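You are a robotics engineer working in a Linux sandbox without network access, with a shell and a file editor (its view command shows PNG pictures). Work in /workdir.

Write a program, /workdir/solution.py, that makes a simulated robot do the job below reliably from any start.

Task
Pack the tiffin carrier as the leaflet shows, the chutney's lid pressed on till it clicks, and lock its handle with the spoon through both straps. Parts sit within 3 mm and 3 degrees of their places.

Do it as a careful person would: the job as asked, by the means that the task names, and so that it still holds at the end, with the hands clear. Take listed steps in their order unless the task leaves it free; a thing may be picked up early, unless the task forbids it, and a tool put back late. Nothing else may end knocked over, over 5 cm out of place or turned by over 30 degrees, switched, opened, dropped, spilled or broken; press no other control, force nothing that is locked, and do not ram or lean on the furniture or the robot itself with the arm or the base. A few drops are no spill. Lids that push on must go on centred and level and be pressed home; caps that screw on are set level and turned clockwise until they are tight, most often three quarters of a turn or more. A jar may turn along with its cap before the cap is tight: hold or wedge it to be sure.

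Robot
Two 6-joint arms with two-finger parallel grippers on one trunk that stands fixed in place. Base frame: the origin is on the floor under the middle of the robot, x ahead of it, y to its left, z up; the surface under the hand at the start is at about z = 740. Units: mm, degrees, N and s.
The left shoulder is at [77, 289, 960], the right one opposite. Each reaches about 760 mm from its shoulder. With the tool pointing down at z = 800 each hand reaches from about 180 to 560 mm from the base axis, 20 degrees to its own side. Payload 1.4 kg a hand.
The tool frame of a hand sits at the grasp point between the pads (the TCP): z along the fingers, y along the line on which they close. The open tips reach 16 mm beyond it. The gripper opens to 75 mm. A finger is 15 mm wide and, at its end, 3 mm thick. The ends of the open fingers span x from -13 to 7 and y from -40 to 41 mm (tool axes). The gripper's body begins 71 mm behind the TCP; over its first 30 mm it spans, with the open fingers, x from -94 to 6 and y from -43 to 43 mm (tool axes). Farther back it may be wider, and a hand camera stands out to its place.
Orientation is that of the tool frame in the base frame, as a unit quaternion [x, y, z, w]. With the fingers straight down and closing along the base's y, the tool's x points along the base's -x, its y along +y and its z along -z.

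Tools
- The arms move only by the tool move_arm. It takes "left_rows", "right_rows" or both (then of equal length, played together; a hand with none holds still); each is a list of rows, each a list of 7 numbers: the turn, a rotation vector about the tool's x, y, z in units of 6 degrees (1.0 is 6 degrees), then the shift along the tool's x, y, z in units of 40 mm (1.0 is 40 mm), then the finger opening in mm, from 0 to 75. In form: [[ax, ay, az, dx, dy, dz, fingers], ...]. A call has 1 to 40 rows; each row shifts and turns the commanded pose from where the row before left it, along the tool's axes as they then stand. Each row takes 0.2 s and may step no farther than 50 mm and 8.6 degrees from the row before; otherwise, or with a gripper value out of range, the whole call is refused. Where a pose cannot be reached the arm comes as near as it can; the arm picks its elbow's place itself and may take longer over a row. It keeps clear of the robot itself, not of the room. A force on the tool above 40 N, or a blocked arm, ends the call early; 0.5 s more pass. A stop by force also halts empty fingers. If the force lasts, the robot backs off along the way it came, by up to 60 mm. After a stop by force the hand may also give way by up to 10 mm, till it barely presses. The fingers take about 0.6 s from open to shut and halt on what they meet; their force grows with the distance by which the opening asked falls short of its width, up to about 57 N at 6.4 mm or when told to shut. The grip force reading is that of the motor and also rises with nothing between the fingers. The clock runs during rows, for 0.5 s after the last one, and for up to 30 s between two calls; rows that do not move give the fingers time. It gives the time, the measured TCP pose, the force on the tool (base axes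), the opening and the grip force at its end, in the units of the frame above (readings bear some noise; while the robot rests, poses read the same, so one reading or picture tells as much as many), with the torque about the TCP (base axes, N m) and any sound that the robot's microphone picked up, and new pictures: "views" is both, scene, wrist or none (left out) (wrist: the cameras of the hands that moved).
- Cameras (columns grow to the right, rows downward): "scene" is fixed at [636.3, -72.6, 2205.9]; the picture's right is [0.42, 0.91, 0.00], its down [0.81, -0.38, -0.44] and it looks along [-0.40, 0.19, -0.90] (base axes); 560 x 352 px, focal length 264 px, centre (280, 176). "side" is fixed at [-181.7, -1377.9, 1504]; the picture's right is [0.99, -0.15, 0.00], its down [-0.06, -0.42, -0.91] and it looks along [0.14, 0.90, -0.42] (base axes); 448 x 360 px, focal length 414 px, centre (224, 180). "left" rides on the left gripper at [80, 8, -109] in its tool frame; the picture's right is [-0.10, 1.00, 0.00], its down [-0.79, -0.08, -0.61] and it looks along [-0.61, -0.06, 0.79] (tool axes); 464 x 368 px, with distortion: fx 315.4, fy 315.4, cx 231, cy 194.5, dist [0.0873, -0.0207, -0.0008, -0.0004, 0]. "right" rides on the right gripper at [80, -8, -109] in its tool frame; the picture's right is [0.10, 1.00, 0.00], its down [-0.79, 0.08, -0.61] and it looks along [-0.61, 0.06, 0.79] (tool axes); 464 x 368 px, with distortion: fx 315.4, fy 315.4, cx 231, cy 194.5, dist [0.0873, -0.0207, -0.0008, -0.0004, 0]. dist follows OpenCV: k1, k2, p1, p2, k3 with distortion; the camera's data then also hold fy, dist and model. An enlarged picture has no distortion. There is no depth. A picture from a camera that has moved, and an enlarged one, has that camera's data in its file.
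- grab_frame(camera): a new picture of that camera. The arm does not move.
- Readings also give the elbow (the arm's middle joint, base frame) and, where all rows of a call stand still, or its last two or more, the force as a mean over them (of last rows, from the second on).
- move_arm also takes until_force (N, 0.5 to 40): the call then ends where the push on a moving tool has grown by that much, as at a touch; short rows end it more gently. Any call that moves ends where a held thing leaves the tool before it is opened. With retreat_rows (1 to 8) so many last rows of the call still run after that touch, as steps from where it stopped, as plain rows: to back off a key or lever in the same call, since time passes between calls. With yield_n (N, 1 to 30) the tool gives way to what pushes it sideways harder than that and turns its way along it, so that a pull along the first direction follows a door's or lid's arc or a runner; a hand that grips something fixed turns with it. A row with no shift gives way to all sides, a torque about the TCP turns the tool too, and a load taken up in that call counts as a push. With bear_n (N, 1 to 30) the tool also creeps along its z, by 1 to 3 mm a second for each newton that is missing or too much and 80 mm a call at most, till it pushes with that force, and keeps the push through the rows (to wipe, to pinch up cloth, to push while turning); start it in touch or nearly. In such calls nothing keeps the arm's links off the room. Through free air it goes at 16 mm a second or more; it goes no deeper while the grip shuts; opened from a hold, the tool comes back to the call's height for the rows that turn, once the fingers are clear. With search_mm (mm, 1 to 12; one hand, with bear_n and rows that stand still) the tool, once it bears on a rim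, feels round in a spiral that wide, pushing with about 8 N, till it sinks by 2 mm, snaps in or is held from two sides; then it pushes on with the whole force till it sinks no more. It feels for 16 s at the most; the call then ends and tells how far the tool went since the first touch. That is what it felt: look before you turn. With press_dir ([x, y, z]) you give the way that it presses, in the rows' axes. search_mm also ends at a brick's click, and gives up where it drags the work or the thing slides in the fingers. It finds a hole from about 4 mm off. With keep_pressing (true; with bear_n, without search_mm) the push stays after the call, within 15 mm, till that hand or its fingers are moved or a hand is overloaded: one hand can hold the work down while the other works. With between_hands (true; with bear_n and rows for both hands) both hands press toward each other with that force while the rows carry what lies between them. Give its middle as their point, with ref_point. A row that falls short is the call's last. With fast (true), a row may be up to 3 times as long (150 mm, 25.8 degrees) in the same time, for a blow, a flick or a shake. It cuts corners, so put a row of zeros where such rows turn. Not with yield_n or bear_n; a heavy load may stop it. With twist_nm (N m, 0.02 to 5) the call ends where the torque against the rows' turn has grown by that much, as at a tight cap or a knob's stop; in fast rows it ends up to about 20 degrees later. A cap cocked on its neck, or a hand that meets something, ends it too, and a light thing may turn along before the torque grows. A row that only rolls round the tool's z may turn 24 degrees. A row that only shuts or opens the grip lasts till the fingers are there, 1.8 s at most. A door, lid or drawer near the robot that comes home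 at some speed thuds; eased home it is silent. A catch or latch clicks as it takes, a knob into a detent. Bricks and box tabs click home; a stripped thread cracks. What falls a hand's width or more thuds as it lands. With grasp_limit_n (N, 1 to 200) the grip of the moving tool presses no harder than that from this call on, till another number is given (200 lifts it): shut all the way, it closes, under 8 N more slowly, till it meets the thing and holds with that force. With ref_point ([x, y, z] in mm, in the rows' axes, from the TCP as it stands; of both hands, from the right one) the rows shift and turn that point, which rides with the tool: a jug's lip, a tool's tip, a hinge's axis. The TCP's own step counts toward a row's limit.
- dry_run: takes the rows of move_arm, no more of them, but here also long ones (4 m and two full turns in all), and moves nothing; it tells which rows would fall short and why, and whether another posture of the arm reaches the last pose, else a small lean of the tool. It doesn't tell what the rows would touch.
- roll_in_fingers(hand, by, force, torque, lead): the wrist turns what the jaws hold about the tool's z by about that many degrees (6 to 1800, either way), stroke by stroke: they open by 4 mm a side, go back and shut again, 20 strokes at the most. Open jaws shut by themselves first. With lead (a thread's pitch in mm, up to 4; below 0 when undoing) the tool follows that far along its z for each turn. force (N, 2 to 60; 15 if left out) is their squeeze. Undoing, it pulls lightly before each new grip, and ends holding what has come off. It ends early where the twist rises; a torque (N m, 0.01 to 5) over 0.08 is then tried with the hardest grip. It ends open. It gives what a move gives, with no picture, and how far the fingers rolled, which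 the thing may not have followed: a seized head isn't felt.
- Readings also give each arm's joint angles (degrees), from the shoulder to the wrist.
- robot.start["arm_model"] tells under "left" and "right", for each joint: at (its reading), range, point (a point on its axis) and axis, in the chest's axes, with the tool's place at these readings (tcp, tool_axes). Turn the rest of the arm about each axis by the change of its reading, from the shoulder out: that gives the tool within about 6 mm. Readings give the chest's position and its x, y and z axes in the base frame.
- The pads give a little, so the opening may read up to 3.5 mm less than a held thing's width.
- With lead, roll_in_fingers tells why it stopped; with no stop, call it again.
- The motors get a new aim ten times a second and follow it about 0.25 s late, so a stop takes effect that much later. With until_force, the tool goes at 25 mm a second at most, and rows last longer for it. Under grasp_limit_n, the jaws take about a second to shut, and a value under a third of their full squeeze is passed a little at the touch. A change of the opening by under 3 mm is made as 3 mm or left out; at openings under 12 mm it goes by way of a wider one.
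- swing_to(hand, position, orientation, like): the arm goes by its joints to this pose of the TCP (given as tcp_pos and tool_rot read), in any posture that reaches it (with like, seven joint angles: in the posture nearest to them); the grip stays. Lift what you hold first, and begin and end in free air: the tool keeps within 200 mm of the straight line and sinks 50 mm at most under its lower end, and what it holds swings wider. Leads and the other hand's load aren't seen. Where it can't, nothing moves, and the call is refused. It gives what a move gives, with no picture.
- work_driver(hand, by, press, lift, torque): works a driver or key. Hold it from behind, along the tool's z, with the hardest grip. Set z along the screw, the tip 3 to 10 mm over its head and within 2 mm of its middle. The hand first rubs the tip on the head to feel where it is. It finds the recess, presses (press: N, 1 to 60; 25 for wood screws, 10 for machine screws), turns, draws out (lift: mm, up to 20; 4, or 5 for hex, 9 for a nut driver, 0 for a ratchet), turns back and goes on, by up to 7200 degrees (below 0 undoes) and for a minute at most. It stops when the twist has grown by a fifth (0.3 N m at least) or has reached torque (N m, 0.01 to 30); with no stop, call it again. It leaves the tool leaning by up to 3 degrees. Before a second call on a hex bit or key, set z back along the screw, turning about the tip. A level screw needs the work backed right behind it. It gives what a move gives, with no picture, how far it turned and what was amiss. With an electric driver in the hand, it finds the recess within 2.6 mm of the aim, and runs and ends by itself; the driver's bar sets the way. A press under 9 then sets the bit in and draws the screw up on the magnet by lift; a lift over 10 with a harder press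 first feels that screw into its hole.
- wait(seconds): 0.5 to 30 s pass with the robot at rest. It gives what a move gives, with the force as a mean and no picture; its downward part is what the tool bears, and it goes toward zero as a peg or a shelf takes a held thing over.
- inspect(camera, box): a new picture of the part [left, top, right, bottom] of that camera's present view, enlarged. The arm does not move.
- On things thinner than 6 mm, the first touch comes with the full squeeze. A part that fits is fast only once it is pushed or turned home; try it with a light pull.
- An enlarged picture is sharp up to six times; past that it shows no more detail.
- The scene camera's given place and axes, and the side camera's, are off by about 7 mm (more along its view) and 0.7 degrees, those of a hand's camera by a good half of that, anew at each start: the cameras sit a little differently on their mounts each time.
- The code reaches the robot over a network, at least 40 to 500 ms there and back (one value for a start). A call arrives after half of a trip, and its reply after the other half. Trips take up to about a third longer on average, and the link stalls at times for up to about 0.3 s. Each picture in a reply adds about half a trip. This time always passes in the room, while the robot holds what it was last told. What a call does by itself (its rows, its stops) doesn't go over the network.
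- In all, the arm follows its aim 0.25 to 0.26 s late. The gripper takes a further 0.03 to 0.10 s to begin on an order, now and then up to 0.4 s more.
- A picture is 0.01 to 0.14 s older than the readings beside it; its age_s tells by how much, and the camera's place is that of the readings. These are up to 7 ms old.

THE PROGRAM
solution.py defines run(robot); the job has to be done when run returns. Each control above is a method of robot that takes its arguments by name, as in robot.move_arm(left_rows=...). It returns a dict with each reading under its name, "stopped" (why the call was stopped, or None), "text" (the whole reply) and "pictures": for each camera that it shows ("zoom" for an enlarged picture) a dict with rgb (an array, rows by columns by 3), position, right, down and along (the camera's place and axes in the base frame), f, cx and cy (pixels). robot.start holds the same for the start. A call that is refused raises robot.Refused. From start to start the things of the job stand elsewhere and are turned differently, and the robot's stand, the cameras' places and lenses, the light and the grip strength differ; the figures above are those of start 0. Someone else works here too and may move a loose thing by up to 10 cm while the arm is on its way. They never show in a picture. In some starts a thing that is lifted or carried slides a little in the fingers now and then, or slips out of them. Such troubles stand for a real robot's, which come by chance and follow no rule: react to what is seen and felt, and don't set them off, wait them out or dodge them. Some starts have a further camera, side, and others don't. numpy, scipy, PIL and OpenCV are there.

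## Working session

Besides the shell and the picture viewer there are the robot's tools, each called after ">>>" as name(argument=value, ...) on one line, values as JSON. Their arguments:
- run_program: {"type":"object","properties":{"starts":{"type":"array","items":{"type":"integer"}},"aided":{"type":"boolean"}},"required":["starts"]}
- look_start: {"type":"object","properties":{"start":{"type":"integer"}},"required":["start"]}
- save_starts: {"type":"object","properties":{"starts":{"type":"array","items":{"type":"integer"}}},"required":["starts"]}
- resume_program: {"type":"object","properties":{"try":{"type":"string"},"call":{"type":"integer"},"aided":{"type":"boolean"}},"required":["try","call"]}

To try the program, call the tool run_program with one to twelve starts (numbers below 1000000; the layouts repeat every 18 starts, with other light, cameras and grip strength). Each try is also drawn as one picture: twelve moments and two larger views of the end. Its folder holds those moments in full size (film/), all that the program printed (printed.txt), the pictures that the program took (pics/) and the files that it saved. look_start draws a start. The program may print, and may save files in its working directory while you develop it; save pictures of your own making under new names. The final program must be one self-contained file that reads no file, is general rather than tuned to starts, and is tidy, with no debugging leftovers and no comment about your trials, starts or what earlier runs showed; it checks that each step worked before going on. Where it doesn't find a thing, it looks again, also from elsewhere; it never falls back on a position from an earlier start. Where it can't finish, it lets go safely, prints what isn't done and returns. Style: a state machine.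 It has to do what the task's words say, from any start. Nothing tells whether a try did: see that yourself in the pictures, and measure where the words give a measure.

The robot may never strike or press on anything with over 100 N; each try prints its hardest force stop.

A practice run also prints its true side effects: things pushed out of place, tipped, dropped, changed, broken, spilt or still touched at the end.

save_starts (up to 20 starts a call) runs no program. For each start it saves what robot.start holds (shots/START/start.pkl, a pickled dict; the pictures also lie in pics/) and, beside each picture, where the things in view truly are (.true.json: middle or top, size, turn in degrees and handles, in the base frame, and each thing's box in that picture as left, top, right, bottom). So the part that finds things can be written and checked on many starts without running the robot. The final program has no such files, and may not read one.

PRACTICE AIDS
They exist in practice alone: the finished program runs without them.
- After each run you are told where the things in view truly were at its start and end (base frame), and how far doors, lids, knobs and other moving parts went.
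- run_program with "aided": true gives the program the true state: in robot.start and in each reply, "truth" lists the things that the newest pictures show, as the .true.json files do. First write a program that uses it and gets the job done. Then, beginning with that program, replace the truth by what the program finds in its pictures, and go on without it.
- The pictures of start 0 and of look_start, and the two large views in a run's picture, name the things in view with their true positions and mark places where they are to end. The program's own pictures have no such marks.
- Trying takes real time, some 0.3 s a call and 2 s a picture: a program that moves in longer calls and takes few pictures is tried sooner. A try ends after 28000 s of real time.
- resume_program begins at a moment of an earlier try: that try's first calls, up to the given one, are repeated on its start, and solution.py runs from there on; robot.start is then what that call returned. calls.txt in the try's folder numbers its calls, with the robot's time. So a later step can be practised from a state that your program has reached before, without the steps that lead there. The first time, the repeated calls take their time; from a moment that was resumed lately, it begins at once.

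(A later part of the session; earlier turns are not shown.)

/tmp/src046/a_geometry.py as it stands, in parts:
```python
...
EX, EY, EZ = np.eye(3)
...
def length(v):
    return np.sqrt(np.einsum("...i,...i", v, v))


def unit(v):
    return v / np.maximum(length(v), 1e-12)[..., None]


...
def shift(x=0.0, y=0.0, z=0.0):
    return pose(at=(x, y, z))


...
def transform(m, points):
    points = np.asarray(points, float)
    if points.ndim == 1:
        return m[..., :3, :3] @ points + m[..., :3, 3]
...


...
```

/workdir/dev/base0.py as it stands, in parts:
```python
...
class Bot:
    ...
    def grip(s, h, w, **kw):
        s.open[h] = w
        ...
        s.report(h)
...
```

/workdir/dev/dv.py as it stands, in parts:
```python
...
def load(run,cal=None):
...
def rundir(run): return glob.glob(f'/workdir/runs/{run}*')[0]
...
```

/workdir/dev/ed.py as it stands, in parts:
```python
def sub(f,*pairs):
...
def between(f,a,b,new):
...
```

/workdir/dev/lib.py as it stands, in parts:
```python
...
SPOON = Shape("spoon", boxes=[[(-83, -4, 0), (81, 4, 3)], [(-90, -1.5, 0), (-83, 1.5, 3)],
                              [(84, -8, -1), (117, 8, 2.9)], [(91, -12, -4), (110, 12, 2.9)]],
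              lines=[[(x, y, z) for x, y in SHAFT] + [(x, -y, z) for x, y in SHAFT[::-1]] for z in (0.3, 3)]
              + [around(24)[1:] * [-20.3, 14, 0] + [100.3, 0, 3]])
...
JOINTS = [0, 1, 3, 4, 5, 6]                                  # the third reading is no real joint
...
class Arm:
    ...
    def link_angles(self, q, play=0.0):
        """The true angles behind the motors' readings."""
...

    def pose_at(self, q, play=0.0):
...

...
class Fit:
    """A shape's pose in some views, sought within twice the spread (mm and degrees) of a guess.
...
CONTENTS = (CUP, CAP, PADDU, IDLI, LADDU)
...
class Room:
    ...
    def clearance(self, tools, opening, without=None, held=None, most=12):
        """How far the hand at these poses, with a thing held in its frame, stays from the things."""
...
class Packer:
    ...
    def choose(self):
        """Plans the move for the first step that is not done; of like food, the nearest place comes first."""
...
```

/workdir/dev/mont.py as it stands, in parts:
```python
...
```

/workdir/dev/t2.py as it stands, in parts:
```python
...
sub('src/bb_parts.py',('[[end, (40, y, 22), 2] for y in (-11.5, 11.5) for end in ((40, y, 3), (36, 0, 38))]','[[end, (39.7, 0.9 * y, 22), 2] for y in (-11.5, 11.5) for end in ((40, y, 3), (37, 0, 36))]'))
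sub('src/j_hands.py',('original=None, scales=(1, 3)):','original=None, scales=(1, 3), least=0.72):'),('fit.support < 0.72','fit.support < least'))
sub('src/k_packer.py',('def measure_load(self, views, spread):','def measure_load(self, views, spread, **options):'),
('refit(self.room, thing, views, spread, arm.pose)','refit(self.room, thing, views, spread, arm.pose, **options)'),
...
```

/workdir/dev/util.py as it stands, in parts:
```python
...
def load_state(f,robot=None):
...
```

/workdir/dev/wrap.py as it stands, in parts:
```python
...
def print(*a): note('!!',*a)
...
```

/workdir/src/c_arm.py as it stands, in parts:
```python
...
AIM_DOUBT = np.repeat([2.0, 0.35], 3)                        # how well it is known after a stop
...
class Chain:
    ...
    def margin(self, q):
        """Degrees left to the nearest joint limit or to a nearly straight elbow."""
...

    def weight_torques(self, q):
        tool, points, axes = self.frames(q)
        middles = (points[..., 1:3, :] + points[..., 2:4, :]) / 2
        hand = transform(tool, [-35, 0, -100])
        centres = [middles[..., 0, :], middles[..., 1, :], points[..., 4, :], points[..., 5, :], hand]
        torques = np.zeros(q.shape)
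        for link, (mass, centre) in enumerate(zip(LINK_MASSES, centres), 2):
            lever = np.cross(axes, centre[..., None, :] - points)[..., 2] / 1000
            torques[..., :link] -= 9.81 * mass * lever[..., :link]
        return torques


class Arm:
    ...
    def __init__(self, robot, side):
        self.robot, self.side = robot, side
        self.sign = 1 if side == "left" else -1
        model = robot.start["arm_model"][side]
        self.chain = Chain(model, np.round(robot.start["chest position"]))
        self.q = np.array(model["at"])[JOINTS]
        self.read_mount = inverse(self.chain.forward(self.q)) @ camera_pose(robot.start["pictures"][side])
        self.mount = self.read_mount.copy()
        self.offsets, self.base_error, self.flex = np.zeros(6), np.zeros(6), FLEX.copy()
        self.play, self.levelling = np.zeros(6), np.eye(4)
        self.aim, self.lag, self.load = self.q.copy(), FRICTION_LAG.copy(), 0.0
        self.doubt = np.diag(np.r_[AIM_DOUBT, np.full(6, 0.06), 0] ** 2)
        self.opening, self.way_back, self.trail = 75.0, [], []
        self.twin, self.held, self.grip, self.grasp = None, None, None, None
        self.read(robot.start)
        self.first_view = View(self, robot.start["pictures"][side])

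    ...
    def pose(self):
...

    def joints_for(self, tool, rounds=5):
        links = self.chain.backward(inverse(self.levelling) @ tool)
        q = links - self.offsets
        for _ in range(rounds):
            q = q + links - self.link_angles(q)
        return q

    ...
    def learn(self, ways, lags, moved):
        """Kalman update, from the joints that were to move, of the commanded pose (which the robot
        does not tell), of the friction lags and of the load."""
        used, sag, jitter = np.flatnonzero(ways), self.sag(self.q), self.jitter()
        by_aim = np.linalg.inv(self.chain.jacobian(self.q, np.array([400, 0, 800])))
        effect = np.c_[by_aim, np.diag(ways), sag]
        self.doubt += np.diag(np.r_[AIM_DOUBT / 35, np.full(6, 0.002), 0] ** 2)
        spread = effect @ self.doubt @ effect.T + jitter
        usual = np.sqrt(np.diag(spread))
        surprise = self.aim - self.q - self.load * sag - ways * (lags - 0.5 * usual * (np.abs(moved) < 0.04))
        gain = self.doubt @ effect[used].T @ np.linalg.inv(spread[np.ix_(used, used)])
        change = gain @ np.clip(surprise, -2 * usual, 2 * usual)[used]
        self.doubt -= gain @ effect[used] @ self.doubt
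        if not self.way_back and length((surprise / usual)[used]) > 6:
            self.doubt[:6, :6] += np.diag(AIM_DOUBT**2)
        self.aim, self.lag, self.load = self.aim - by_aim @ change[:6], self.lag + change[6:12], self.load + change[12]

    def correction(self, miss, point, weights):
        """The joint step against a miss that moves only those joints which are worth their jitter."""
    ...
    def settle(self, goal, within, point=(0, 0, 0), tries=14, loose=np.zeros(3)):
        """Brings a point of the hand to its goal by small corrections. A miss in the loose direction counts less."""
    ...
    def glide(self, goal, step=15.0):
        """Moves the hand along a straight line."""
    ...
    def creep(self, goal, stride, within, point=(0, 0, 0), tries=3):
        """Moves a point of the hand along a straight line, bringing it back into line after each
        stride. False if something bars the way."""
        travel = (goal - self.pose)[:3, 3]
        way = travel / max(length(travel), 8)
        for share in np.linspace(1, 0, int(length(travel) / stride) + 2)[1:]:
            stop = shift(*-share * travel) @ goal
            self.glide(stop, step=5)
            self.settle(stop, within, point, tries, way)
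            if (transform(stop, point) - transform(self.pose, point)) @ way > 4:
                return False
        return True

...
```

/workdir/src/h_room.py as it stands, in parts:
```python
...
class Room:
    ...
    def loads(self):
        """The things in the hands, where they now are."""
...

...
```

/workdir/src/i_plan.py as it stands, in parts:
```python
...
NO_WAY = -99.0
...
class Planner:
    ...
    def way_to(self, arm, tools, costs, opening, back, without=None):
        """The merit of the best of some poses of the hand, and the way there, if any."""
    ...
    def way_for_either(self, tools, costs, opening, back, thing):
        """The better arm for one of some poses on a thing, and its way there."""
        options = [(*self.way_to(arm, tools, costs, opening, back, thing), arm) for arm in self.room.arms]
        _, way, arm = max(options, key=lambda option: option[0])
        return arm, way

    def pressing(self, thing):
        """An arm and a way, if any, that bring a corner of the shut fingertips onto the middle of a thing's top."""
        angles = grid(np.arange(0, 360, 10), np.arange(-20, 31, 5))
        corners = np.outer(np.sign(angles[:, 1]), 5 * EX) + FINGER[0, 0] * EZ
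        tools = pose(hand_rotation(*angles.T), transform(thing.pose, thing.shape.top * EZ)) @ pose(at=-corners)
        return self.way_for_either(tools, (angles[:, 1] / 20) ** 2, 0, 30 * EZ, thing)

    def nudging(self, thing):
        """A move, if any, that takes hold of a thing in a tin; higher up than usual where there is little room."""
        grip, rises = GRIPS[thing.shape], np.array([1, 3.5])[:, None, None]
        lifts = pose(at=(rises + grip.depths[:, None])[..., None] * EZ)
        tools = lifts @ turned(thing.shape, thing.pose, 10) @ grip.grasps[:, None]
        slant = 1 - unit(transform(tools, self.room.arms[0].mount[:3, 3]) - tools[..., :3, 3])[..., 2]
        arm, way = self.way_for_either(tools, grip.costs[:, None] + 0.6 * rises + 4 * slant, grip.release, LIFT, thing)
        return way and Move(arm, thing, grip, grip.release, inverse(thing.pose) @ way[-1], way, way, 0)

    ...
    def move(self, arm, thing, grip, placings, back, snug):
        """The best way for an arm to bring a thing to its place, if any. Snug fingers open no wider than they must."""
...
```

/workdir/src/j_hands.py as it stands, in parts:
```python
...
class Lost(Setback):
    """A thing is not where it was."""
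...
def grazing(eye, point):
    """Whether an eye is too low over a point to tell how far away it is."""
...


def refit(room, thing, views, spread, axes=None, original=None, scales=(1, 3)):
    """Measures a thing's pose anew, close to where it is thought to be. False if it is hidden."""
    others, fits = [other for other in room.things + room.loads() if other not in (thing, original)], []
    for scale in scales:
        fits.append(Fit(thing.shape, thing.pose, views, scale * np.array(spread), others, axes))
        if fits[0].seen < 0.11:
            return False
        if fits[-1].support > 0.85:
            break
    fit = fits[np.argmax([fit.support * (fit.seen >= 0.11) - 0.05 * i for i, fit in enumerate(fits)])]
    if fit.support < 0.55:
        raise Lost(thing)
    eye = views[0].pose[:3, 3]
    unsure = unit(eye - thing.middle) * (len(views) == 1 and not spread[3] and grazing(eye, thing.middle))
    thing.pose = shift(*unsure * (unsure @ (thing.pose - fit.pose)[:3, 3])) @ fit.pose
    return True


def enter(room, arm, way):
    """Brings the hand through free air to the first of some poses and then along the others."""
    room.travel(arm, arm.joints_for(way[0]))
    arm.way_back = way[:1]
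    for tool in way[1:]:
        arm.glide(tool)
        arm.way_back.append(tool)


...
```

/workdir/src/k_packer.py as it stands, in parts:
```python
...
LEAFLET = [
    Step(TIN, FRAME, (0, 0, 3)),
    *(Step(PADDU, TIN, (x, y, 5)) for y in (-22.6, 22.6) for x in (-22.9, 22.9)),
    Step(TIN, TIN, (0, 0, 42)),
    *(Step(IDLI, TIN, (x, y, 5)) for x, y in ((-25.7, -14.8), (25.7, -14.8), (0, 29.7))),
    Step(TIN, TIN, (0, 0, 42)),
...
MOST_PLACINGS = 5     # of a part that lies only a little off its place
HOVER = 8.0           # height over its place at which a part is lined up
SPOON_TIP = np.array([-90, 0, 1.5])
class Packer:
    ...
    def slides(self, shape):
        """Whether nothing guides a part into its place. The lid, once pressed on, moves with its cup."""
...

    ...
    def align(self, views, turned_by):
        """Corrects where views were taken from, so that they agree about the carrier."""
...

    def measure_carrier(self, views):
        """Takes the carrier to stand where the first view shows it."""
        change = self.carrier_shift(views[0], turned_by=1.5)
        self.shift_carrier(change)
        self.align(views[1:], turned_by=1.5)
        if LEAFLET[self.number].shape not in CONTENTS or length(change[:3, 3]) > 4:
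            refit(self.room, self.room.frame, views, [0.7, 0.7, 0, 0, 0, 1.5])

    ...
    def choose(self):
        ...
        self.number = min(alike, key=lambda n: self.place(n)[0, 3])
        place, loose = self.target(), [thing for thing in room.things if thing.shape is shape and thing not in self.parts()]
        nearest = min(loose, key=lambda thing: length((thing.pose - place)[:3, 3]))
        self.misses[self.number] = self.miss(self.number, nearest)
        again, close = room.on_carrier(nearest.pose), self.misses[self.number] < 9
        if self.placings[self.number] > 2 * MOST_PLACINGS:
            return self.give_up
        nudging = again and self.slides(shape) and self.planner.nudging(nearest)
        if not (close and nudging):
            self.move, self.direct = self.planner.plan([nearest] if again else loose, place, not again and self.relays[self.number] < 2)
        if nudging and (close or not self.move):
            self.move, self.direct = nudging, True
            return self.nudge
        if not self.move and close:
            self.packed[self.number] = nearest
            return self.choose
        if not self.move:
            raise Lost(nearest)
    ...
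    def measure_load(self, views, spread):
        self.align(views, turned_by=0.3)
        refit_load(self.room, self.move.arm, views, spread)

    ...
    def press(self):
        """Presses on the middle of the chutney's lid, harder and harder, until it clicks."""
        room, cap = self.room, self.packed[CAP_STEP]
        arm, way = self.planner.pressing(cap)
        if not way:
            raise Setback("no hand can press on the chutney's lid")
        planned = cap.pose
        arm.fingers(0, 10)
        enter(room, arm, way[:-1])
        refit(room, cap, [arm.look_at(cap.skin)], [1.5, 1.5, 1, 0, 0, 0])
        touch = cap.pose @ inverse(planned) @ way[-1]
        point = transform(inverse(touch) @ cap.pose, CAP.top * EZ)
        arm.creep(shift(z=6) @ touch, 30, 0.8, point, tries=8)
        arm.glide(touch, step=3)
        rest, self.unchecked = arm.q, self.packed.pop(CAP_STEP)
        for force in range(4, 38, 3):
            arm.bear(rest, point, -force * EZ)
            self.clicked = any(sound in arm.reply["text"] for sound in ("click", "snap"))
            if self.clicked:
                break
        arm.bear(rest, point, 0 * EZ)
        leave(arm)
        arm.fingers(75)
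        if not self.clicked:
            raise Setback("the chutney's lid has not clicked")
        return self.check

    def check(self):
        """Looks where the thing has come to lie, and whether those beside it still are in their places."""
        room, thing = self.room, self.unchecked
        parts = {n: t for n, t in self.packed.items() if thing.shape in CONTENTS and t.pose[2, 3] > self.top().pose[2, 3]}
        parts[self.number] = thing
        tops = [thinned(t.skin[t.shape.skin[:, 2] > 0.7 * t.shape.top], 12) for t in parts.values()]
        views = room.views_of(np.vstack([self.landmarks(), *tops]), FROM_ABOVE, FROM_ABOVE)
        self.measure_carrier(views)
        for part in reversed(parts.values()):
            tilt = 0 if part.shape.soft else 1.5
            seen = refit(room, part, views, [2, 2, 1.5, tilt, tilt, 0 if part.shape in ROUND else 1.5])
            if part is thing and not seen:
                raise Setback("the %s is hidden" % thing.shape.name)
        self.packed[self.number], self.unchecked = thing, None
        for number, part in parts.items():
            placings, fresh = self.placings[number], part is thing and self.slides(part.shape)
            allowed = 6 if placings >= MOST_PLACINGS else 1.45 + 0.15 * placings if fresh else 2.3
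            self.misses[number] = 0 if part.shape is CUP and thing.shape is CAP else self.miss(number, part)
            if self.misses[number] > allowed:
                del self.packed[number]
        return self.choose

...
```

```bash
cd /workdir/dev && export OMP_NUM_THREADS=1 OPENBLAS_NUM_THREADS=1 && cat > t43.py <<'E'
from dv import *
d=rundir('047_start58')
p,_=load_state(d+'/state0932_lower.pkl');a=p.arms[0];print(a.link_angles(a.q))
print(a.link_angles(np.array([-21.4,3.3,57,84,95.7,-2.1])))
p,_=load_state(d+'/state1157_recover.pkl');a=p.arms[1];print(a.q,a.link_angles(a.q),a.aim-a.q,a.offsets)
for d in sorted(glob.glob('/workdir/runs/04[67]*')):
    f=sorted(glob.glob(d+'/state*choose.pkl'))[0];p,_=load_state(f);n0=int(f.split('state')[-1][:4])
    C=pickle.load(open(d+'/calls.pkl','rb'));out=d[-11:]
    for a in p.arms:
        Q=np.array([np.array(c[2][a.side+'_joint angles'])[JOINTS] for c in C if a.side+'_joint angles' in c[2]]);L=a.link_angles(Q)
        out+=' | off4 %.1f off6 %.1f q4 %.1f L4 %.1f q6 %.0f %.0f L6 %.0f %.0f'%(a.offsets[3],a.offsets[5],Q[:,3].max(),L[:,3].max(),Q[:,5].min(),Q[:,5].max(),L[:,5].min(),L[:,5].max())
    print(out)
E
python3 t43.py; grep -n "margin(" ../src/*.py | cut -c1-170
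```

```text
[  24.27   52.88   43.59   90.44   50.95 -106.97]
[-19.4    7.95  53.55  90.59  97.32  -0.19]
[ 38.05  55.01  47.99  59.28  52.8  -60.68] [ 38.01  56.67  45.9   61.12  52.38 -64.1 ] [-0.04 -0.99  0.46 -0.47 -0.12  0.32] [-0.01  0.09  0.27  0.13 -0.87 -3.29]
046_start37 | off4 -2.2 off6 2.0 q4 87.4 L4 85.6 q6 -112 115 L6 -110 118 | off4 -0.1 off6 4.5 q4 85.4 L4 86.2 q6 -108 112 L6 -104 115
046_start38 | off4 2.7 off6 0.3 q4 85.2 L4 90.3 q6 -114 113 L6 -114 112 | off4 -3.6 off6 -3.3 q4 86.6 L4 81.9 q6 -110 114 L6 -112 112
046_start41 | off4 -0.5 off6 2.4 q4 84.9 L4 83.9 q6 -103 112 L6 -100 114 | off4 -3.4 off6 -4.3 q4 86.9 L4 82.2 q6 -113 110 L6 -117 103
046_start43 | off4 -2.0 off6 3.0 q4 87.5 L4 84.4 q6 -110 113 L6 -108 116 | off4 -0.8 off6 -2.9 q4 84.7 L4 84.5 q6 -110 113 L6 -113 111
046_start45 | off4 -1.7 off6 -0.2 q4 83.9 L4 83.3 q6 -105 112 L6 -104 112 | off4 2.2 off6 -2.6 q4 84.7 L4 86.9 q6 -112 104 L6 -113 104
046_start46 | off4 1.0 off6 1.8 q4 86.1 L4 88.9 q6 -109 115 L6 -109 116 | off4 -0.6 off6 2.5 q4 82.7 L4 80.9 q6 -105 107 L6 -102 110
046_start47 | off4 2.5 off6 -2.5 q4 83.0 L4 88.6 q6 -105 108 L6 -108 106 | off4 -1.1 off6 0.4 q4 84.9 L4 83.3 q6 -113 114 L6 -112 114
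046_start48 | off4 -1.9 off6 -3.1 q4 87.2 L4 83.8 q6 -117 108 L6 -119 106 | off4 -0.8 off6 -1.8 q4 87.3 L4 86.2 q6 -115 114 L6 -117 112
046_start49 | off4 5.1 off6 -2.2 q4 82.6 L4 90.6 q6 -114 114 L6 -117 111 | off4 -2.0 off6 1.6 q4 85.6 L4 83.0 q6 -114 113 L6 -112 115
046_start50 | off4 1.1 off6 4.1 q4 86.5 L4 88.9 q6 -104 108 L6 -100 112 | off4 3.0 off6 -2.4 q4 84.3 L4 91.0 q6 -105 103 L6 -108 101
046_start51 | off4 -1.5 off6 -0.3 q4 87.0 L4 85.3 q6 -113 112 L6 -114 111 | off4 -0.4 off6 0.3 q4 82.8 L4 81.4 q6 -105 112 L6 -104 113
046_start52 | off4 2.4 off6 2.6 q4 84.8 L4 90.7 q6 -114 113 L6 -113 115 | off4 -1.8 off6 -0.2 q4 84.3 L4 81.4 q6 -111 114 L6 -112 115
047_start57 | off4 -2.4 off6 -2.0 q4 80.0 L4 80.2 q6 -115 115 L6 -116 113 | off4 -6.0 off6 -0.8 q4 86.4 L4 80.8 q6 -114 113 L6 -113 114
047_start58 | off4 6.7 off6 -0.4 q4 84.0 L4 90.6 q6 -110 114 L6 -111 116 | off4 0.1 off6 -3.3 q4 84.5 L4 84.6 q6 -112 106 L6 -115 102
047_start60 | off4 2.2 off6 1.5 q4 85.5 L4 89.7 q6 -103 113 L6 -103 113 | off4 0.6 off6 -2.3 q4 82.2 L4 82.0 q6 -104 108 L6 -107 107
047_start61 | off4 -2.0 off6 3.0 q4 87.2 L4 85.7 q6 -115 113 L6 -112 114 | off4 -0.6 off6 -2.8 q4 79.9 L4 80.0 q6 -105 113 L6 -107 111
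047_start63 | off4 -1.8 off6 0.0 q4 84.2 L4 80.5 q6 -115 111 L6 -114 112 | off4 2.1 off6 -2.0 q4 80.7 L4 84.4 q6 -111 103 L6 -115 103
047_start64 | off4 1.1 off6 1.8 q4 86.9 L4 87.5 q6 -115 114 L6 -114 115 | off4 -0.7 off6 2.1 q4 82.1 L4 80.7 q6 -113 113 L6 -110 118
047_start65 | off4 2.5 off6 -3.1 q4 84.5 L4 88.9 q6 -116 115 L6 -120 110 | off4 -1.3 off6 0.2 q4 84.4 L4 83.3 q6 -113 114 L6 -112 114
047_start66 | off4 -2.0 off6 -3.3 q4 84.8 L4 81.2 q6 -112 114 L6 -114 112 | off4 -0.5 off6 -1.4 q4 87.4 L4 83.8 q6 -114 112 L6 -114 111
047_start67 | off4 5.2 off6 -2.0 q4 83.2 L4 90.7 q6 -110 103 L6 -112 100 | off4 -2.0 off6 1.5 q4 79.2 L4 79.6 q6 -104 104 L6 -106 108
047_start68 | off4 1.1 off6 4.3 q4 86.7 L4 88.0 q6 -112 105 L6 -108 109 | off4 2.8 off6 -2.2 q4 85.1 L4 90.4 q6 -109 113 L6 -112 109
047_start69 | off4 -1.4 off6 -0.8 q4 86.8 L4 86.0 q6 -114 112 L6 -116 111 | off4 -0.5 off6 0.1 q4 83.2 L4 81.7 q6 -112 114 L6 -111 115
047_start70 | off4 2.3 off6 2.0 q4 84.8 L4 90.0 q6 -114 113 L6 -116 114 | off4 -2.0 off6 -0.1 q4 85.5 L4 81.9 q6 -112 108 L6 -111 110
../src/c_arm.py:73:    def margin(self, q):
../src/c_arm.py:238:        if self.chain.margin(path).min() < -4:
../src/h_room.py:129:                         if arm.chain.margin(r) > 0] + [q - [0, 12, 0, 0, 0, 0]] for q in ends]
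../src/h_room.py:134:            if arm.chain.margin(via) > 0:
../src/h_room.py:141:        routes += [[via] for via in vias[arm.chain.margin(vias) > 0]]
../src/h_room.py:180:        index = np.flatnonzero(arm.chain.margin(q) > 3)
../src/h_room.py:204:        index = np.flatnonzero(arm.chain.margin(q) > 1)
../src/i_plan.py:87:        margins = arm.chain.margin(q).min(0)
../src/i_plan.py:114:            passable = (gaps > needed) & (arm.chain.margin(q) > 0) & (self.room.elbow_room(arm, q, opening, held) > 12)
```

```bash
cd /workdir/dev && export OMP_NUM_THREADS=1 OPENBLAS_NUM_THREADS=1 && cat > cq.py <<'E'
"""cq.py RUN side a b: true poses by call"""
from dv import *
d=rundir(sys.argv[1]);s=sys.argv[2];lo,hi=map(int,sys.argv[3:5])
f=[f for f in sorted(glob.glob(d+'/state*')) if int(f.split('state')[-1][:4])<=lo][-1]
p,_=load_state(f);a=p.arms[s=='r'];s=a.side;print(f[-20:],'lag',a.lag,'load %.1f'%a.load)
C=pickle.load(open(d+'/calls.pkl','rb'));n0=int(open(d+'/trace.txt').readline().split()[0])
for k in range(lo,hi+1):
    c=C[k-1-n0];r=np.array(c[1].get(s+'_rows',np.zeros((0,7))))
    if len(r):
        q=np.array(c[2][s+'_joint angles'])[JOINTS];T=a.pose_at(q);w=c[2][s+'_gripper_width']
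        print(k,len(r),q,T[:3,3].round(1),'cmd',(T[:3,:3]@r[:,3:6].sum(0)*40).round(1),'F',c[2][s+'_force'],w,'gap %.1f'%p.room.clearance(T[None],w)[0])
E
python3 cq.py 047_start58 r 1149 1160
```

```text
/state1145_lower.pkl lag [0.25 0.27 0.21 0.26 0.3  0.34] load 0.3
1151 3 [ 38.   56.1  38.3  67.7  53.1 -60.9] [441.7  87.1 918.2] cmd [0.6 2.2 6.6] F [2.0, 0.3, 0.5] 32.0 gap 12.0
1152 3 [ 38.   55.6  40.5  66.4  52.9 -60.6] [439.7  86.3 912.6] cmd [-0.5 -0.4 -0.6] F [-0.1, -0.3, -0.9] 32.0 gap 12.0
1153 6 [ 38.   55.4  44.8  62.4  52.9 -60.6] [440.3  86.6 895.3] cmd [  1.6  -0.9 -17.9] F [6.1, 3.1, 0.3] 32.0 gap 12.0
1154 6 [ 38.   54.9  49.5  58.2  52.9 -60.6] [439.6  85.8 878.7] cmd [  0.7  -0.1 -16.5] F [6.8, 3.2, 0.5] 32.0 gap 6.3
1155 3 [ 38.   55.   49.8  58.   52.8 -60.7] [439.1  85.6 876.5] cmd [ -2.    0.1 -11.3] F [-1.7, -0.5, -0.3] 32.0 gap 6.3
1156 3 [ 38.   55.1  49.5  58.4  52.8 -61. ] [438.9  85.4 876.9] cmd [ 1.  -0.8 -0.1] F [-2.8, -1.5, 0.3] 32.0 gap 6.3
1157 3 [ 38.   55.   48.   59.3  52.8 -60.7] [440.6  87.  884.9] cmd [ 0.7  1.4 16.7] F [1.7, 0.7, -0.1] 32.0 gap 7.4
1158 5 [ 38.   55.1  47.8  59.6  52.8 -60.7] [440.2  86.7 884.7] cmd [-0.5 -0.4 -6.4] F [-2.8, -1.5, -1.1] 32.0 gap 7.3
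1159 6 [ 38.   55.7  43.   64.1  53.2 -60.7] [440.6  85.8 900.2] cmd [-0.6 -3.  10.8] F [-7.6, -5.2, -1.6] 32.0 gap 12.0
1160 6 [ 37.9  56.4  38.   68.5  53.  -60.7] [440.1  85.1 916.5] cmd [-2.5  1.2 20. ] F [-4.6, -3.4, -1.9] 32.0 gap 12.0
```

```bash
cd /workdir && export OMP_NUM_THREADS=1 OPENBLAS_NUM_THREADS=1 && python3 - <<'E'
import sys;sys.path.insert(0,'dev')
from ed import *
import re
between('src/c_arm.py','    def margin(self, q):','    def weight_torques','')
sub('src/c_arm.py',('''    def joints_for(self''','''    def margin(self, q):
        """Degrees left to the nearest end of a motor's or a link's range, or to a nearly straight elbow."""
        angles, (low, high) = np.array([q, self.link_angles(q)]), self.chain.limits.T
        room = np.minimum(angles - low, high - angles).min((0, -1))
        return np.nan_to_num(np.minimum(room, (q[..., 2] - 32) / 2), nan=-99)

    def joints_for(self'''),
('self.chain.margin(path)','self.margin(path)'),
('''            self.glide(stop, step=5)
            self.settle(stop, within, point, tries, way)
            if (transform(stop, point) - transform(self.pose, point)) @ way > 4:
''','''            self.glide(stop, step=5)
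            reached = self.pose
            self.settle(stop, within, point, tries, way)
            if min(transform(stop - [reached, self.pose], point) @ way) > 4:
'''),
('''        gain = self.doubt @''','''        if not self.way_back and length((surprise / usual)[used]) > 6:
            self.aim = self.aim - surprise
            self.doubt[:6, :6] += np.diag(AIM_DOUBT**2)
            return
        gain = self.doubt @'''),
('''        if not self.way_back and length((surprise / usual)[used]) > 6:
            self.doubt[:6, :6] += np.diag(AIM_DOUBT**2)
        self.aim,''','''        self.aim,'''))
sub('src/h_room.py',('arm.chain.margin','arm.margin'))
sub('src/i_plan.py',('arm.chain.margin','arm.margin'),
('''        """The better arm for one of some poses on a thing, and its way there."""
        options = [(*self.way_to(arm, tools, costs, opening, back, thing), arm) for arm in self.room.arms]
        _, way, arm = max(options, key=lambda option: option[0])
        return arm, way
''','''        """The merit and the way of the better arm for one of some poses on a thing, and that arm."""
        options = [(*self.way_to(arm, tools, costs, opening, back, thing), arm) for arm in self.room.arms]
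        return max(options, key=lambda option: option[0])
'''),
('"""An arm and a way, if any, that','"""A way, if any, and an arm that'),
('0, 30 * EZ, thing)\n','0, 30 * EZ, thing)[1:]\n'),
('        arm, way = self.way_for_either(tools, grip.costs','        merit, way, arm = self.way_for_either(tools, grip.costs'),
('way[-1], way, way, 0)','way[-1], way, way, merit)'))
sub('src/k_packer.py',('arm, way = self.planner.pressing','way, arm = self.planner.pressing'),
('''        if not (close and nudging):
''','''        if again and self.slides(shape) and self.misses[self.number] < min(MOST_MISS, 1.2 - (nudging.merit if nudging else NO_WAY) / 10):
            self.packed[self.number] = nearest
            return self.choose
        if not (close and nudging):
'''),
('if fresh else 2.3','if fresh else MOST_MISS'),
('HOVER = 8.0 ','MOST_MISS = 2.4       # by which a part is left off its place where the hand has hardly room\nHOVER = 8.0 '),
('''        if LEAFLET[self.number].shape not in CONTENTS or length(change[:3, 3]) > 4:''','''        if len(views) > 1 and LEAFLET[self.number].shape not in CONTENTS or length(change[:2, 3]) > 5:'''),
('self.align(views, turned_by=0.3)','self.align(views, turned_by=0.3 if self.move.thing.shape is SPOON else 1)'),
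('''            tilt = 0 if part.shape.soft else 1.5
            seen = refit(room, part, views, [2, 2, 1.5, tilt''','''            rise, tilt = (1, 0) if part.shape.soft else (1.5, 1.5)
            seen = refit(room, part, views, [2, 2, rise, tilt'''))
between('src/j_hands.py','def refit(room','def enter','''def refit(room, thing, views, spread, axes=None, original=None, scales=(1, 3)):
    """Measures a thing's pose anew, close to where it is thought to be and then in a wider range. False if it
    is hidden. Food may lie askew, but only its middle counts."""
    shape, others, fits = thing.shape, [other for other in room.things + room.loads() if other not in (thing, original)], []
    for scale in scales:
        askew = np.repeat([0, 8 * (shape.soft and scale > 1)], 3)
        fits.append(Fit(shape, thing.pose, views, scale * np.array(spread) + askew, others, axes))
        if fits[0].seen < 0.11:
            return False
        if fits[-1].support > 0.85:
            break
    fit = fits[np.argmax([fit.support * (fit.seen >= 0.11) - 0.05 * scale for fit, scale in zip(fits, scales)])]
    if fit.support < 0.55:
        raise Lost(thing)
    fitted = shift(*transform(fit.pose, shape.middle) - thing.middle) @ thing.pose if shape.soft else fit.pose
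    eye = views[0].pose[:3, 3]
    unsure = unit(eye - thing.middle) * (len(views) == 1 and not spread[3] and grazing(eye, thing.middle))
    thing.pose = shift(*unsure * (unsure @ (thing.pose - fitted)[:3, 3])) @ fitted
    return True


''')
E
python3 dev/build.py -; grep -n "def transform" -A8 src/a_geometry.py; grep -n "class Thing" -A25 src/b_shapes.py
awk '($1>=582 && $1<=597)' runs/047_start61/trace.txt | cut -c1-150;awk '($1>=120 && $1<=136)' runs/047_start67/trace.txt | cut -c1-150; awk '($1>=116 && $1<=124)' runs/047_start69/trace.txt | cut -c1-150
```

```text
76:def transform(m, points):
77-    points = np.asarray(points, float)
78-    if points.ndim == 1:
79-        return m[..., :3, :3] @ points + m[..., :3, 3]
80-    return points @ np.swapaxes(m[..., :3, :3], -1, -2) + m[..., None, :3, 3]
81-
82-
83-def nudged(m, twist):
84-    """The pose shifted by twist[:3] and turned by twist[3:] about its own origin."""
90:class Thing:
91-    """A shape at a pose."""
92-
93-    def __init__(self, shape, at):
94-        self.shape, self.pose = shape, at
95-
96-    @property
97-    def middle(self):
98-        return transform(self.pose, self.shape.middle)
99-
100-    @property
101-    def skin(self):
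102-        return transform(self.pose, self.shape.skin)
103-
104-    def distance(self, points):
105-        return self.shape.distance((points - self.pose[:3, 3]) @ self.pose[:3, :3])
106-
107-
108-def gap_to(things, points, most):
109-    """Distance of each point from the nearest of the things, up to a most."""
110-    gaps = np.full(points.shape[:-1], float(most))
111-    squares = np.einsum("...i,...i", points, points)
112-    for thing in things:
113-        middle = thing.middle
114-        near = squares - 2 * points @ middle + middle @ middle < (thing.shape.size + most) ** 2
115-        if near.any():
584 F113 frame [135] [483.8 158.2 739.9] d [0.3 -0.8 -0.4 0 0 0.] sup 0.94 seen 0.45 [0.1 0.5 0.7 0 0 0.3]
584 F114 frame [136] [483.2 158.1 739.8] d [-0.3 -0.8 -0.4 0 0 -0.1] sup 0.99 seen 0.54 [1.7 0.5 0.3 0 0 0.1]
584 F115 tin [135, 136] [482.3 158.9 923.6] d [-1.1 -1.1 2 -0.4 0.1 -0.6] sup 0.98 seen 1.04 [1 0.3 0.4 0.3 0.2 1.]
591 settle l [463.2 215.2 957.4] [-0.3 0.5 0.6 -0.4 0 0.1] F [-1 -0.4 -0.6]
595 settle l [463 215.6 938.1] [3.3 0.6 5 -0.2 -1.2 0.1] F [2.8 -0.3 4.8]
595 !! Setback: the tin is held up
595 -- recover 109 445
596 fingers l (0.0, 200) 2.9 57.4
120 F2 tin [52] [435.5 422.9 803.2] d [-0.2 0.3 0.6 0.4 0.2 0.] sup 0.99 seen 0.33 [0.2 0.1 0.3 0.2 0.2 0.]
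120 -- sight 43 442
122 F3 frame [53] [444 105.3 738.8] d [2.6 -0.8 -0.5 0 0 2.6] sup 0.91 seen 0.33 [0.4 0.3 0.8 0 0 0.3]
122 F4 frame [53] [444.1 105.3 738.8] d [0 0 0 0 0 2.6] sup 0.92 seen 0.33 [0.2 0.1 0 0 0 0.2]
122 -- bring 43 442
125 F5 tin [54] [443.4 105.7 917.5] d [-0.1 0 0 0.1 -0.1 0.] sup 1.00 seen 0.33 [0.1 0.1 0.2 0.1 0.1 0.]
125 -- lower 44 442
129 F6 frame [55] [439.5 108.3 738.5] d [-4.6 3 -0.3 0 0 -0.3] sup 0.86 seen 0.51 [0.3 0.5 0.8 0 0 0.2]
129 F7 frame [56] [443.8 106.6 738.7] d [-0.3 1.3 -0.1 0 0 -0.6] sup 0.81 seen 0.62 [0.7 0.4 0.5 0 0 0.2]
129 F8 frame [56] [442.9 105.7 739.4] d [-1.1 0.3 0.6 0 0 -1.9] sup 0.93 seen 0.62 [0.9 0.5 0.6 0 0 0.3]
129 F9 tin [55, 56] [447.5 102 917.6] d [4.1 -3.8 0.1 -0.7 -0.2 -0.2] sup 0.92 seen 1.36 [1.1 0.2 0.4 0.3 0.2 1.]
131 settle l [391.5 141.5 958.5] [0 -0.4 0.5 0 0.1 0.1] F [4.6 -2.1 0.2]
135 settle l [391.5 141.1 940.8] [0.8 0.1 4 -0.2 -0.6 0.] F [-3.4 1.6 0.1]
135 !! Setback: the tin is held up
135 -- recover 46 442
136 fingers l (0.0, 200) 2.2 54.2
117 settle l [303.4 436.1 823.3] [-0.5 -1.4 -1.5 -0.2 0.2 -0.1] F [-1.1 0.5 -3.3]
118 settle l [300.6 434.3 848.5] [0.3 -0.5 -1 -0.3 0.3 -0.] F [-0.1 0.8 -4.]
119 F2 tin [52] [267.9 482.4 801.8] d [0.7 0.3 -0.1 0.2 -0.4 -0.] sup 0.19 seen 0.33 [0.2 0.1 0.4 0.2 0.3 0.]
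119 F3 tin [52] [263.2 478.3 797.1] d [-4 -3.7 -4.7 1 -0.8 0.] sup 0.65 seen 0.33 [0.2 0.1 0.5 0.3 0.3 0.]
119 F4 tin [52] [263.6 478.7 791.5] d [-3.7 -3.4 -10.3 -1.8 0 -0.2] sup 0.89 seen 0.36 [0.2 0.1 0.4 0.2 0.3 0.]
119 -- sight 43 439
121 F5 frame [53] [386.7 150.9 739.2] d [-0.6 -1 -0.4 0 0 0.3] sup 0.95 seen 0.46 [0.3 0.2 0.7 0 0 0.2]
121 F6 frame [53] [386.7 150.9 739.2] d [0 0 0 0 0 0.4] sup 0.95 seen 0.46 [0.2 0.1 0 0 0 0.1]
121 -- bring 43 439
124 F7 tin [54] [386.9 157.2 906.5] d [0.2 0.8 -1.2 0.6 -0.1 -0.] sup 0.86 seen 0.37 [0.1 0.1 0.3 0.1 0.2 0.]
124 !! Setback: the tin has slid in the fingers
124 -- recover 43 439
```

```bash
cd /workdir && awk '($1>=1050 && $1<=1090)' runs/047_start70/trace.txt | grep -v settle| cut -c1-150; awk '($1>=1285 && $1<=1300)' runs/047_start70/trace.txt | cut -c1-150;  awk '($1>=974 && $1<=997)' runs/047_start68/trace.txt | cut -c1-150; cd dev; export OMP_NUM_THREADS=1 OPENBLAS_NUM_THREADS=1; awk '($1>=478 && $1<=495)' ../runs/047_start64/trace.txt | cut -c1-150
```

```text
1052 fingers l (75,) 75.0 0.1
1052 -- check 197 442
1056 F241 tin [206] [488.3 13 826.5] d [-0.3 0.3 -0.4 0 0 0.] sup 0.93 seen 0.78 [0.2 0.1 0.3 0 0 0.]
1056 F242 tin [207] [487.7 13 827.] d [-0.6 0 0.5 0 0 0.] sup 0.95 seen 0.67 [0.1 0.2 0.3 0 0 0.]
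1056 F243 chutney lid [206, 207] [505.3 14.3 850.] d [0.8 0 -1.3 0.4 0.4 -0.] sup 0.98 seen 1.48 [0.1 0.1 0.2 0.5 0.5 0.]
1056 F244 laddu [206, 207] [465.8 -13.2 831.1] d [0.1 -0.3 -0.5 0 0 0.] sup 0.99 seen 1.86 [0.1 0.1 0.2 0 0 0.]
1056 F245 laddu [206, 207] [460 36.1 831.] d [0.1 -0.1 -0.6 0 0 0.] sup 0.98 seen 1.75 [0.1 0.1 0.2 0 0 0.]
1056 F246 chutney cup [206, 207] [505.5 14.2 830.8] d [0.3 -0.3 -0.2 0.1 -0.6 0.] sup 0.98 seen 0.29 [0.2 0.2 0.3 1.2 1.3 0.]
1056 == PLACED [1.1 0 -1.] t0.6 
1056 -- choose 200 442
1058 == MOVE 14 lid l 70,0,0 75,0,0 m-1.0 
1059 fingers l (24,) 24.2 0.0
1061 F247 lid [208] [502.6 177.6 738.3] d [1.6 0.9 0.4 0 0 0.] sup 0.96 seen 0.71 [0.1 0.1 0.3 0 0 0.]
1064 F248 lid [209] [503.1 177.7 739.3] d [0.4 0.1 1 0 0 0.] sup 0.96 seen 0.67 [0.1 0.1 0.2 0 0 0.]
1068 fingers l (0, 200) 2.2 59.2
1072 F249 lid [210] [501.7 179.8 803.5] d [0.6 1.5 -0.1 -0.1 0.1 0.] sup 0.97 seen 0.43 [0.1 0.1 0.3 0.2 0.2 0.]
1072 -- sight 201 442
1074 F250 tin [211] [488.6 14.2 825.1] d [0.3 1.2 -1.4 0 0 0.] sup 0.92 seen 0.27 [0.2 0.1 0.6 0 0 0.]
1074 F251 frame [211] [486.8 15.3 737.4] d [0.2 -0.3 0 0 0 -0.] sup 0.98 seen 0.32 [0.3 0.1 0 0 0 0.4]
1074 -- bring 201 442
1076 F252 lid [212] [487.2 15.9 917.8] d [0.1 0.1 0 0 0 0.] sup 0.97 seen 0.43 [0.1 0.1 0.2 0.1 0.2 0.]
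1076 -- lower 201 442
1078 !! Setback: no hand can get a view
1078 -- recover 233 442
1079 fingers l (0.0, 200) 2.2 59.0
1082 -- sight 233 442
1084 F253 tin [214] [488.5 13.3 825.3] d [-0.1 -0.9 0.2 0 0 0.] sup 0.94 seen 0.38 [0.2 0.1 0.6 0 0 0.]
1084 F254 frame [214] [486.4 14.3 737.6] d [-0.3 -0.1 0 0 0 1.3] sup 0.89 seen 0.19 [0.2 0.1 0 0 0 0.5]
1084 -- bring 233 442
1087 F255 lid [215] [487.6 14.7 917.6] d [-0.1 -0.1 -0.3 -0.2 0.2 0.] sup 0.93 seen 0.43 [0.1 0.1 0.2 0.1 0.2 0.]
1087 -- lower 233 442
1289 settle r [496.2 -89.8 903.4] [-1.8 -0.6 0.7 -0.3 0 -0.] F [4 0.9 -0.3]
1289 -- release 276 442
1290 fingers r (38,) 38.5 0.1
1291 settle r [494.6 -90.2 924.] [-0.6 -0.1 -1.6 0.1 -0.1 -0.] F [-5.9 -2.5 -2.]
1291 !! Setback: the right arm cannot reach there
1291 -- recover 276 442
1292 fingers r (75,) 75.0 0.0
1292 -- choose 276 442
1292 -- check 276 442
1296 F305 frame [251] [487.4 15.5 739.6] d [2.1 0.8 0.7 0 0 -0.4] sup 0.96 seen 0.43 [0.1 0.3 0.6 0 0 0.1]
1296 F306 frame [252] [486.8 14.2 739.1] d [-0.6 -1.3 -0.6 0 0 -0.3] sup 0.98 seen 0.48 [0.3 0.2 0.5 0 0 0.2]
1296 F307 frame [251, 252] [487.4 15.5 739.6] d [0 0 0 0 0 -0.3] sup 0.97 seen 0.84 [0.1 0.1 0 0 0 0.1]
1296 F308 spoon [251, 252] [485.2 16.1 890.5] d [-0.4 1.2 0.9 -0.9 1.4 -0.4] sup 0.95 seen 1.36 [0.1 0.2 0.3 0.2 1 0.1]
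1296 == PLACED [-0.8 -2.1 0.9] t1.7 
1296 -- choose 280 442
1298 -- report 281 442
1298 !! The carrier is packed and locked.
976 settle l [435.2 69.4 903.3] [0.9 -0.3 2.9 -0.4 -0.4 0.] F [3.1 -1.7 4.]
986 settle l [435.2 69.4 903.3] [0.8 0 -0.6 -0.5 0 0.1] F [1.9 -0.6 3.3]
988 settle l [435.2 69.4 893.8] [1 -0.2 4.2 -0.5 -0.1 0.] F [-1.3 0.7 4.3]
988 -- release 190 452
989 fingers l (13,) 12.7 0.0
990 settle l [436 69.3 920.5] [0.1 0.1 0.3 -0.1 -0.1 -0.] F [-4.5 2.8 -1.2]
991 settle l [436.2 69.2 944.7] [0.6 -0.1 -1.9 -0.1 -0.1 -0.] F [0.1 -0.4 -1.]
993 fingers l (75,) 74.6 0.0
993 -- choose 191 452
993 -- check 191 452
997 F206 frame [199] [415.2 14.8 738.4] d [0.5 -0.6 -1 0 0 -0.4] sup 0.91 seen 0.45 [0.2 0.2 0.4 0 0 0.1]
997 F207 frame [200] [412.8 15.5 738.1] d [-2.4 0.7 -0.3 0 0 1.5] sup 0.89 seen 0.49 [0.2 0.3 0.4 0 0 0.4]
997 F208 frame [199, 200] [415.4 14.5 738.4] d [0.1 -0.3 0 0 0 -0.5] sup 0.87 seen 0.96 [0.1 0.2 0 0 0 0.2]
997 F209 lid [199, 200] [417.4 15.1 872.6] d [0.1 1.3 4.2 1.6 -3.7 -0.] sup 0.88 seen 1.54 [0.1 0.1 0.2 0.2 0.2 0.]
997 !! OFF [-0.5 -1.5 4.2] t4.0 
997 -- choose 194 452
478 settle l [368 -109.6 803.8] [0.6 0.9 1.3 0 0.1 0.] F [-1.6 2.5 1.]
479 settle l [365 -110 828.3] [-0.3 0.9 -1.1 0.1 0.2 -0.] F [1 -1.3 -1.2]
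480 F80 idli [108] [366.4 -107.7 809.6] d [-0.4 -0.4 0.6 0 0 -0.] sup 1.00 seen 0.66 [0.3 0 0.4 0 0 0.]
480 -- sight 96 439
483 F81 tin [109] [430.9 101.7 783.6] d [-0.1 -0.9 -0.1 0 0 -0.] sup 0.88 seen 0.52 [0.1 0.2 0.4 0 0 0.]
483 -- bring 96 439
485 F82 idli [110] [415 127.1 858.4] d [0 0.2 0 0 0 0.] sup 0.97 seen 0.59 [0.2 0 0.3 0 0 0.]
485 -- lower 96 439
487 settle l [414.3 128.6 869.3] [0.2 0 0.1 -0.1 0.2 0.1] F [2.4 -0.8 -1.4]
488 settle l [414.4 128.6 852.] [0.3 0.4 0.2 -0.1 -0.1 0.1] F [2.1 -0.8 2.5]
490 settle l [414.4 128.6 834.6] [0.3 0.2 0.6 -0.1 0.1 0.1] F [-1.9 1.2 0.7]
494 settle l [414.3 128.6 817.3] [4.6 -7 13.5 -2.3 -1 -0.5] F [2.3 0 9.1]
494 !! Setback: the idli is held up
494 -- recover 96 439
495 fingers l (36.0, 2) 42.6 5.8
```

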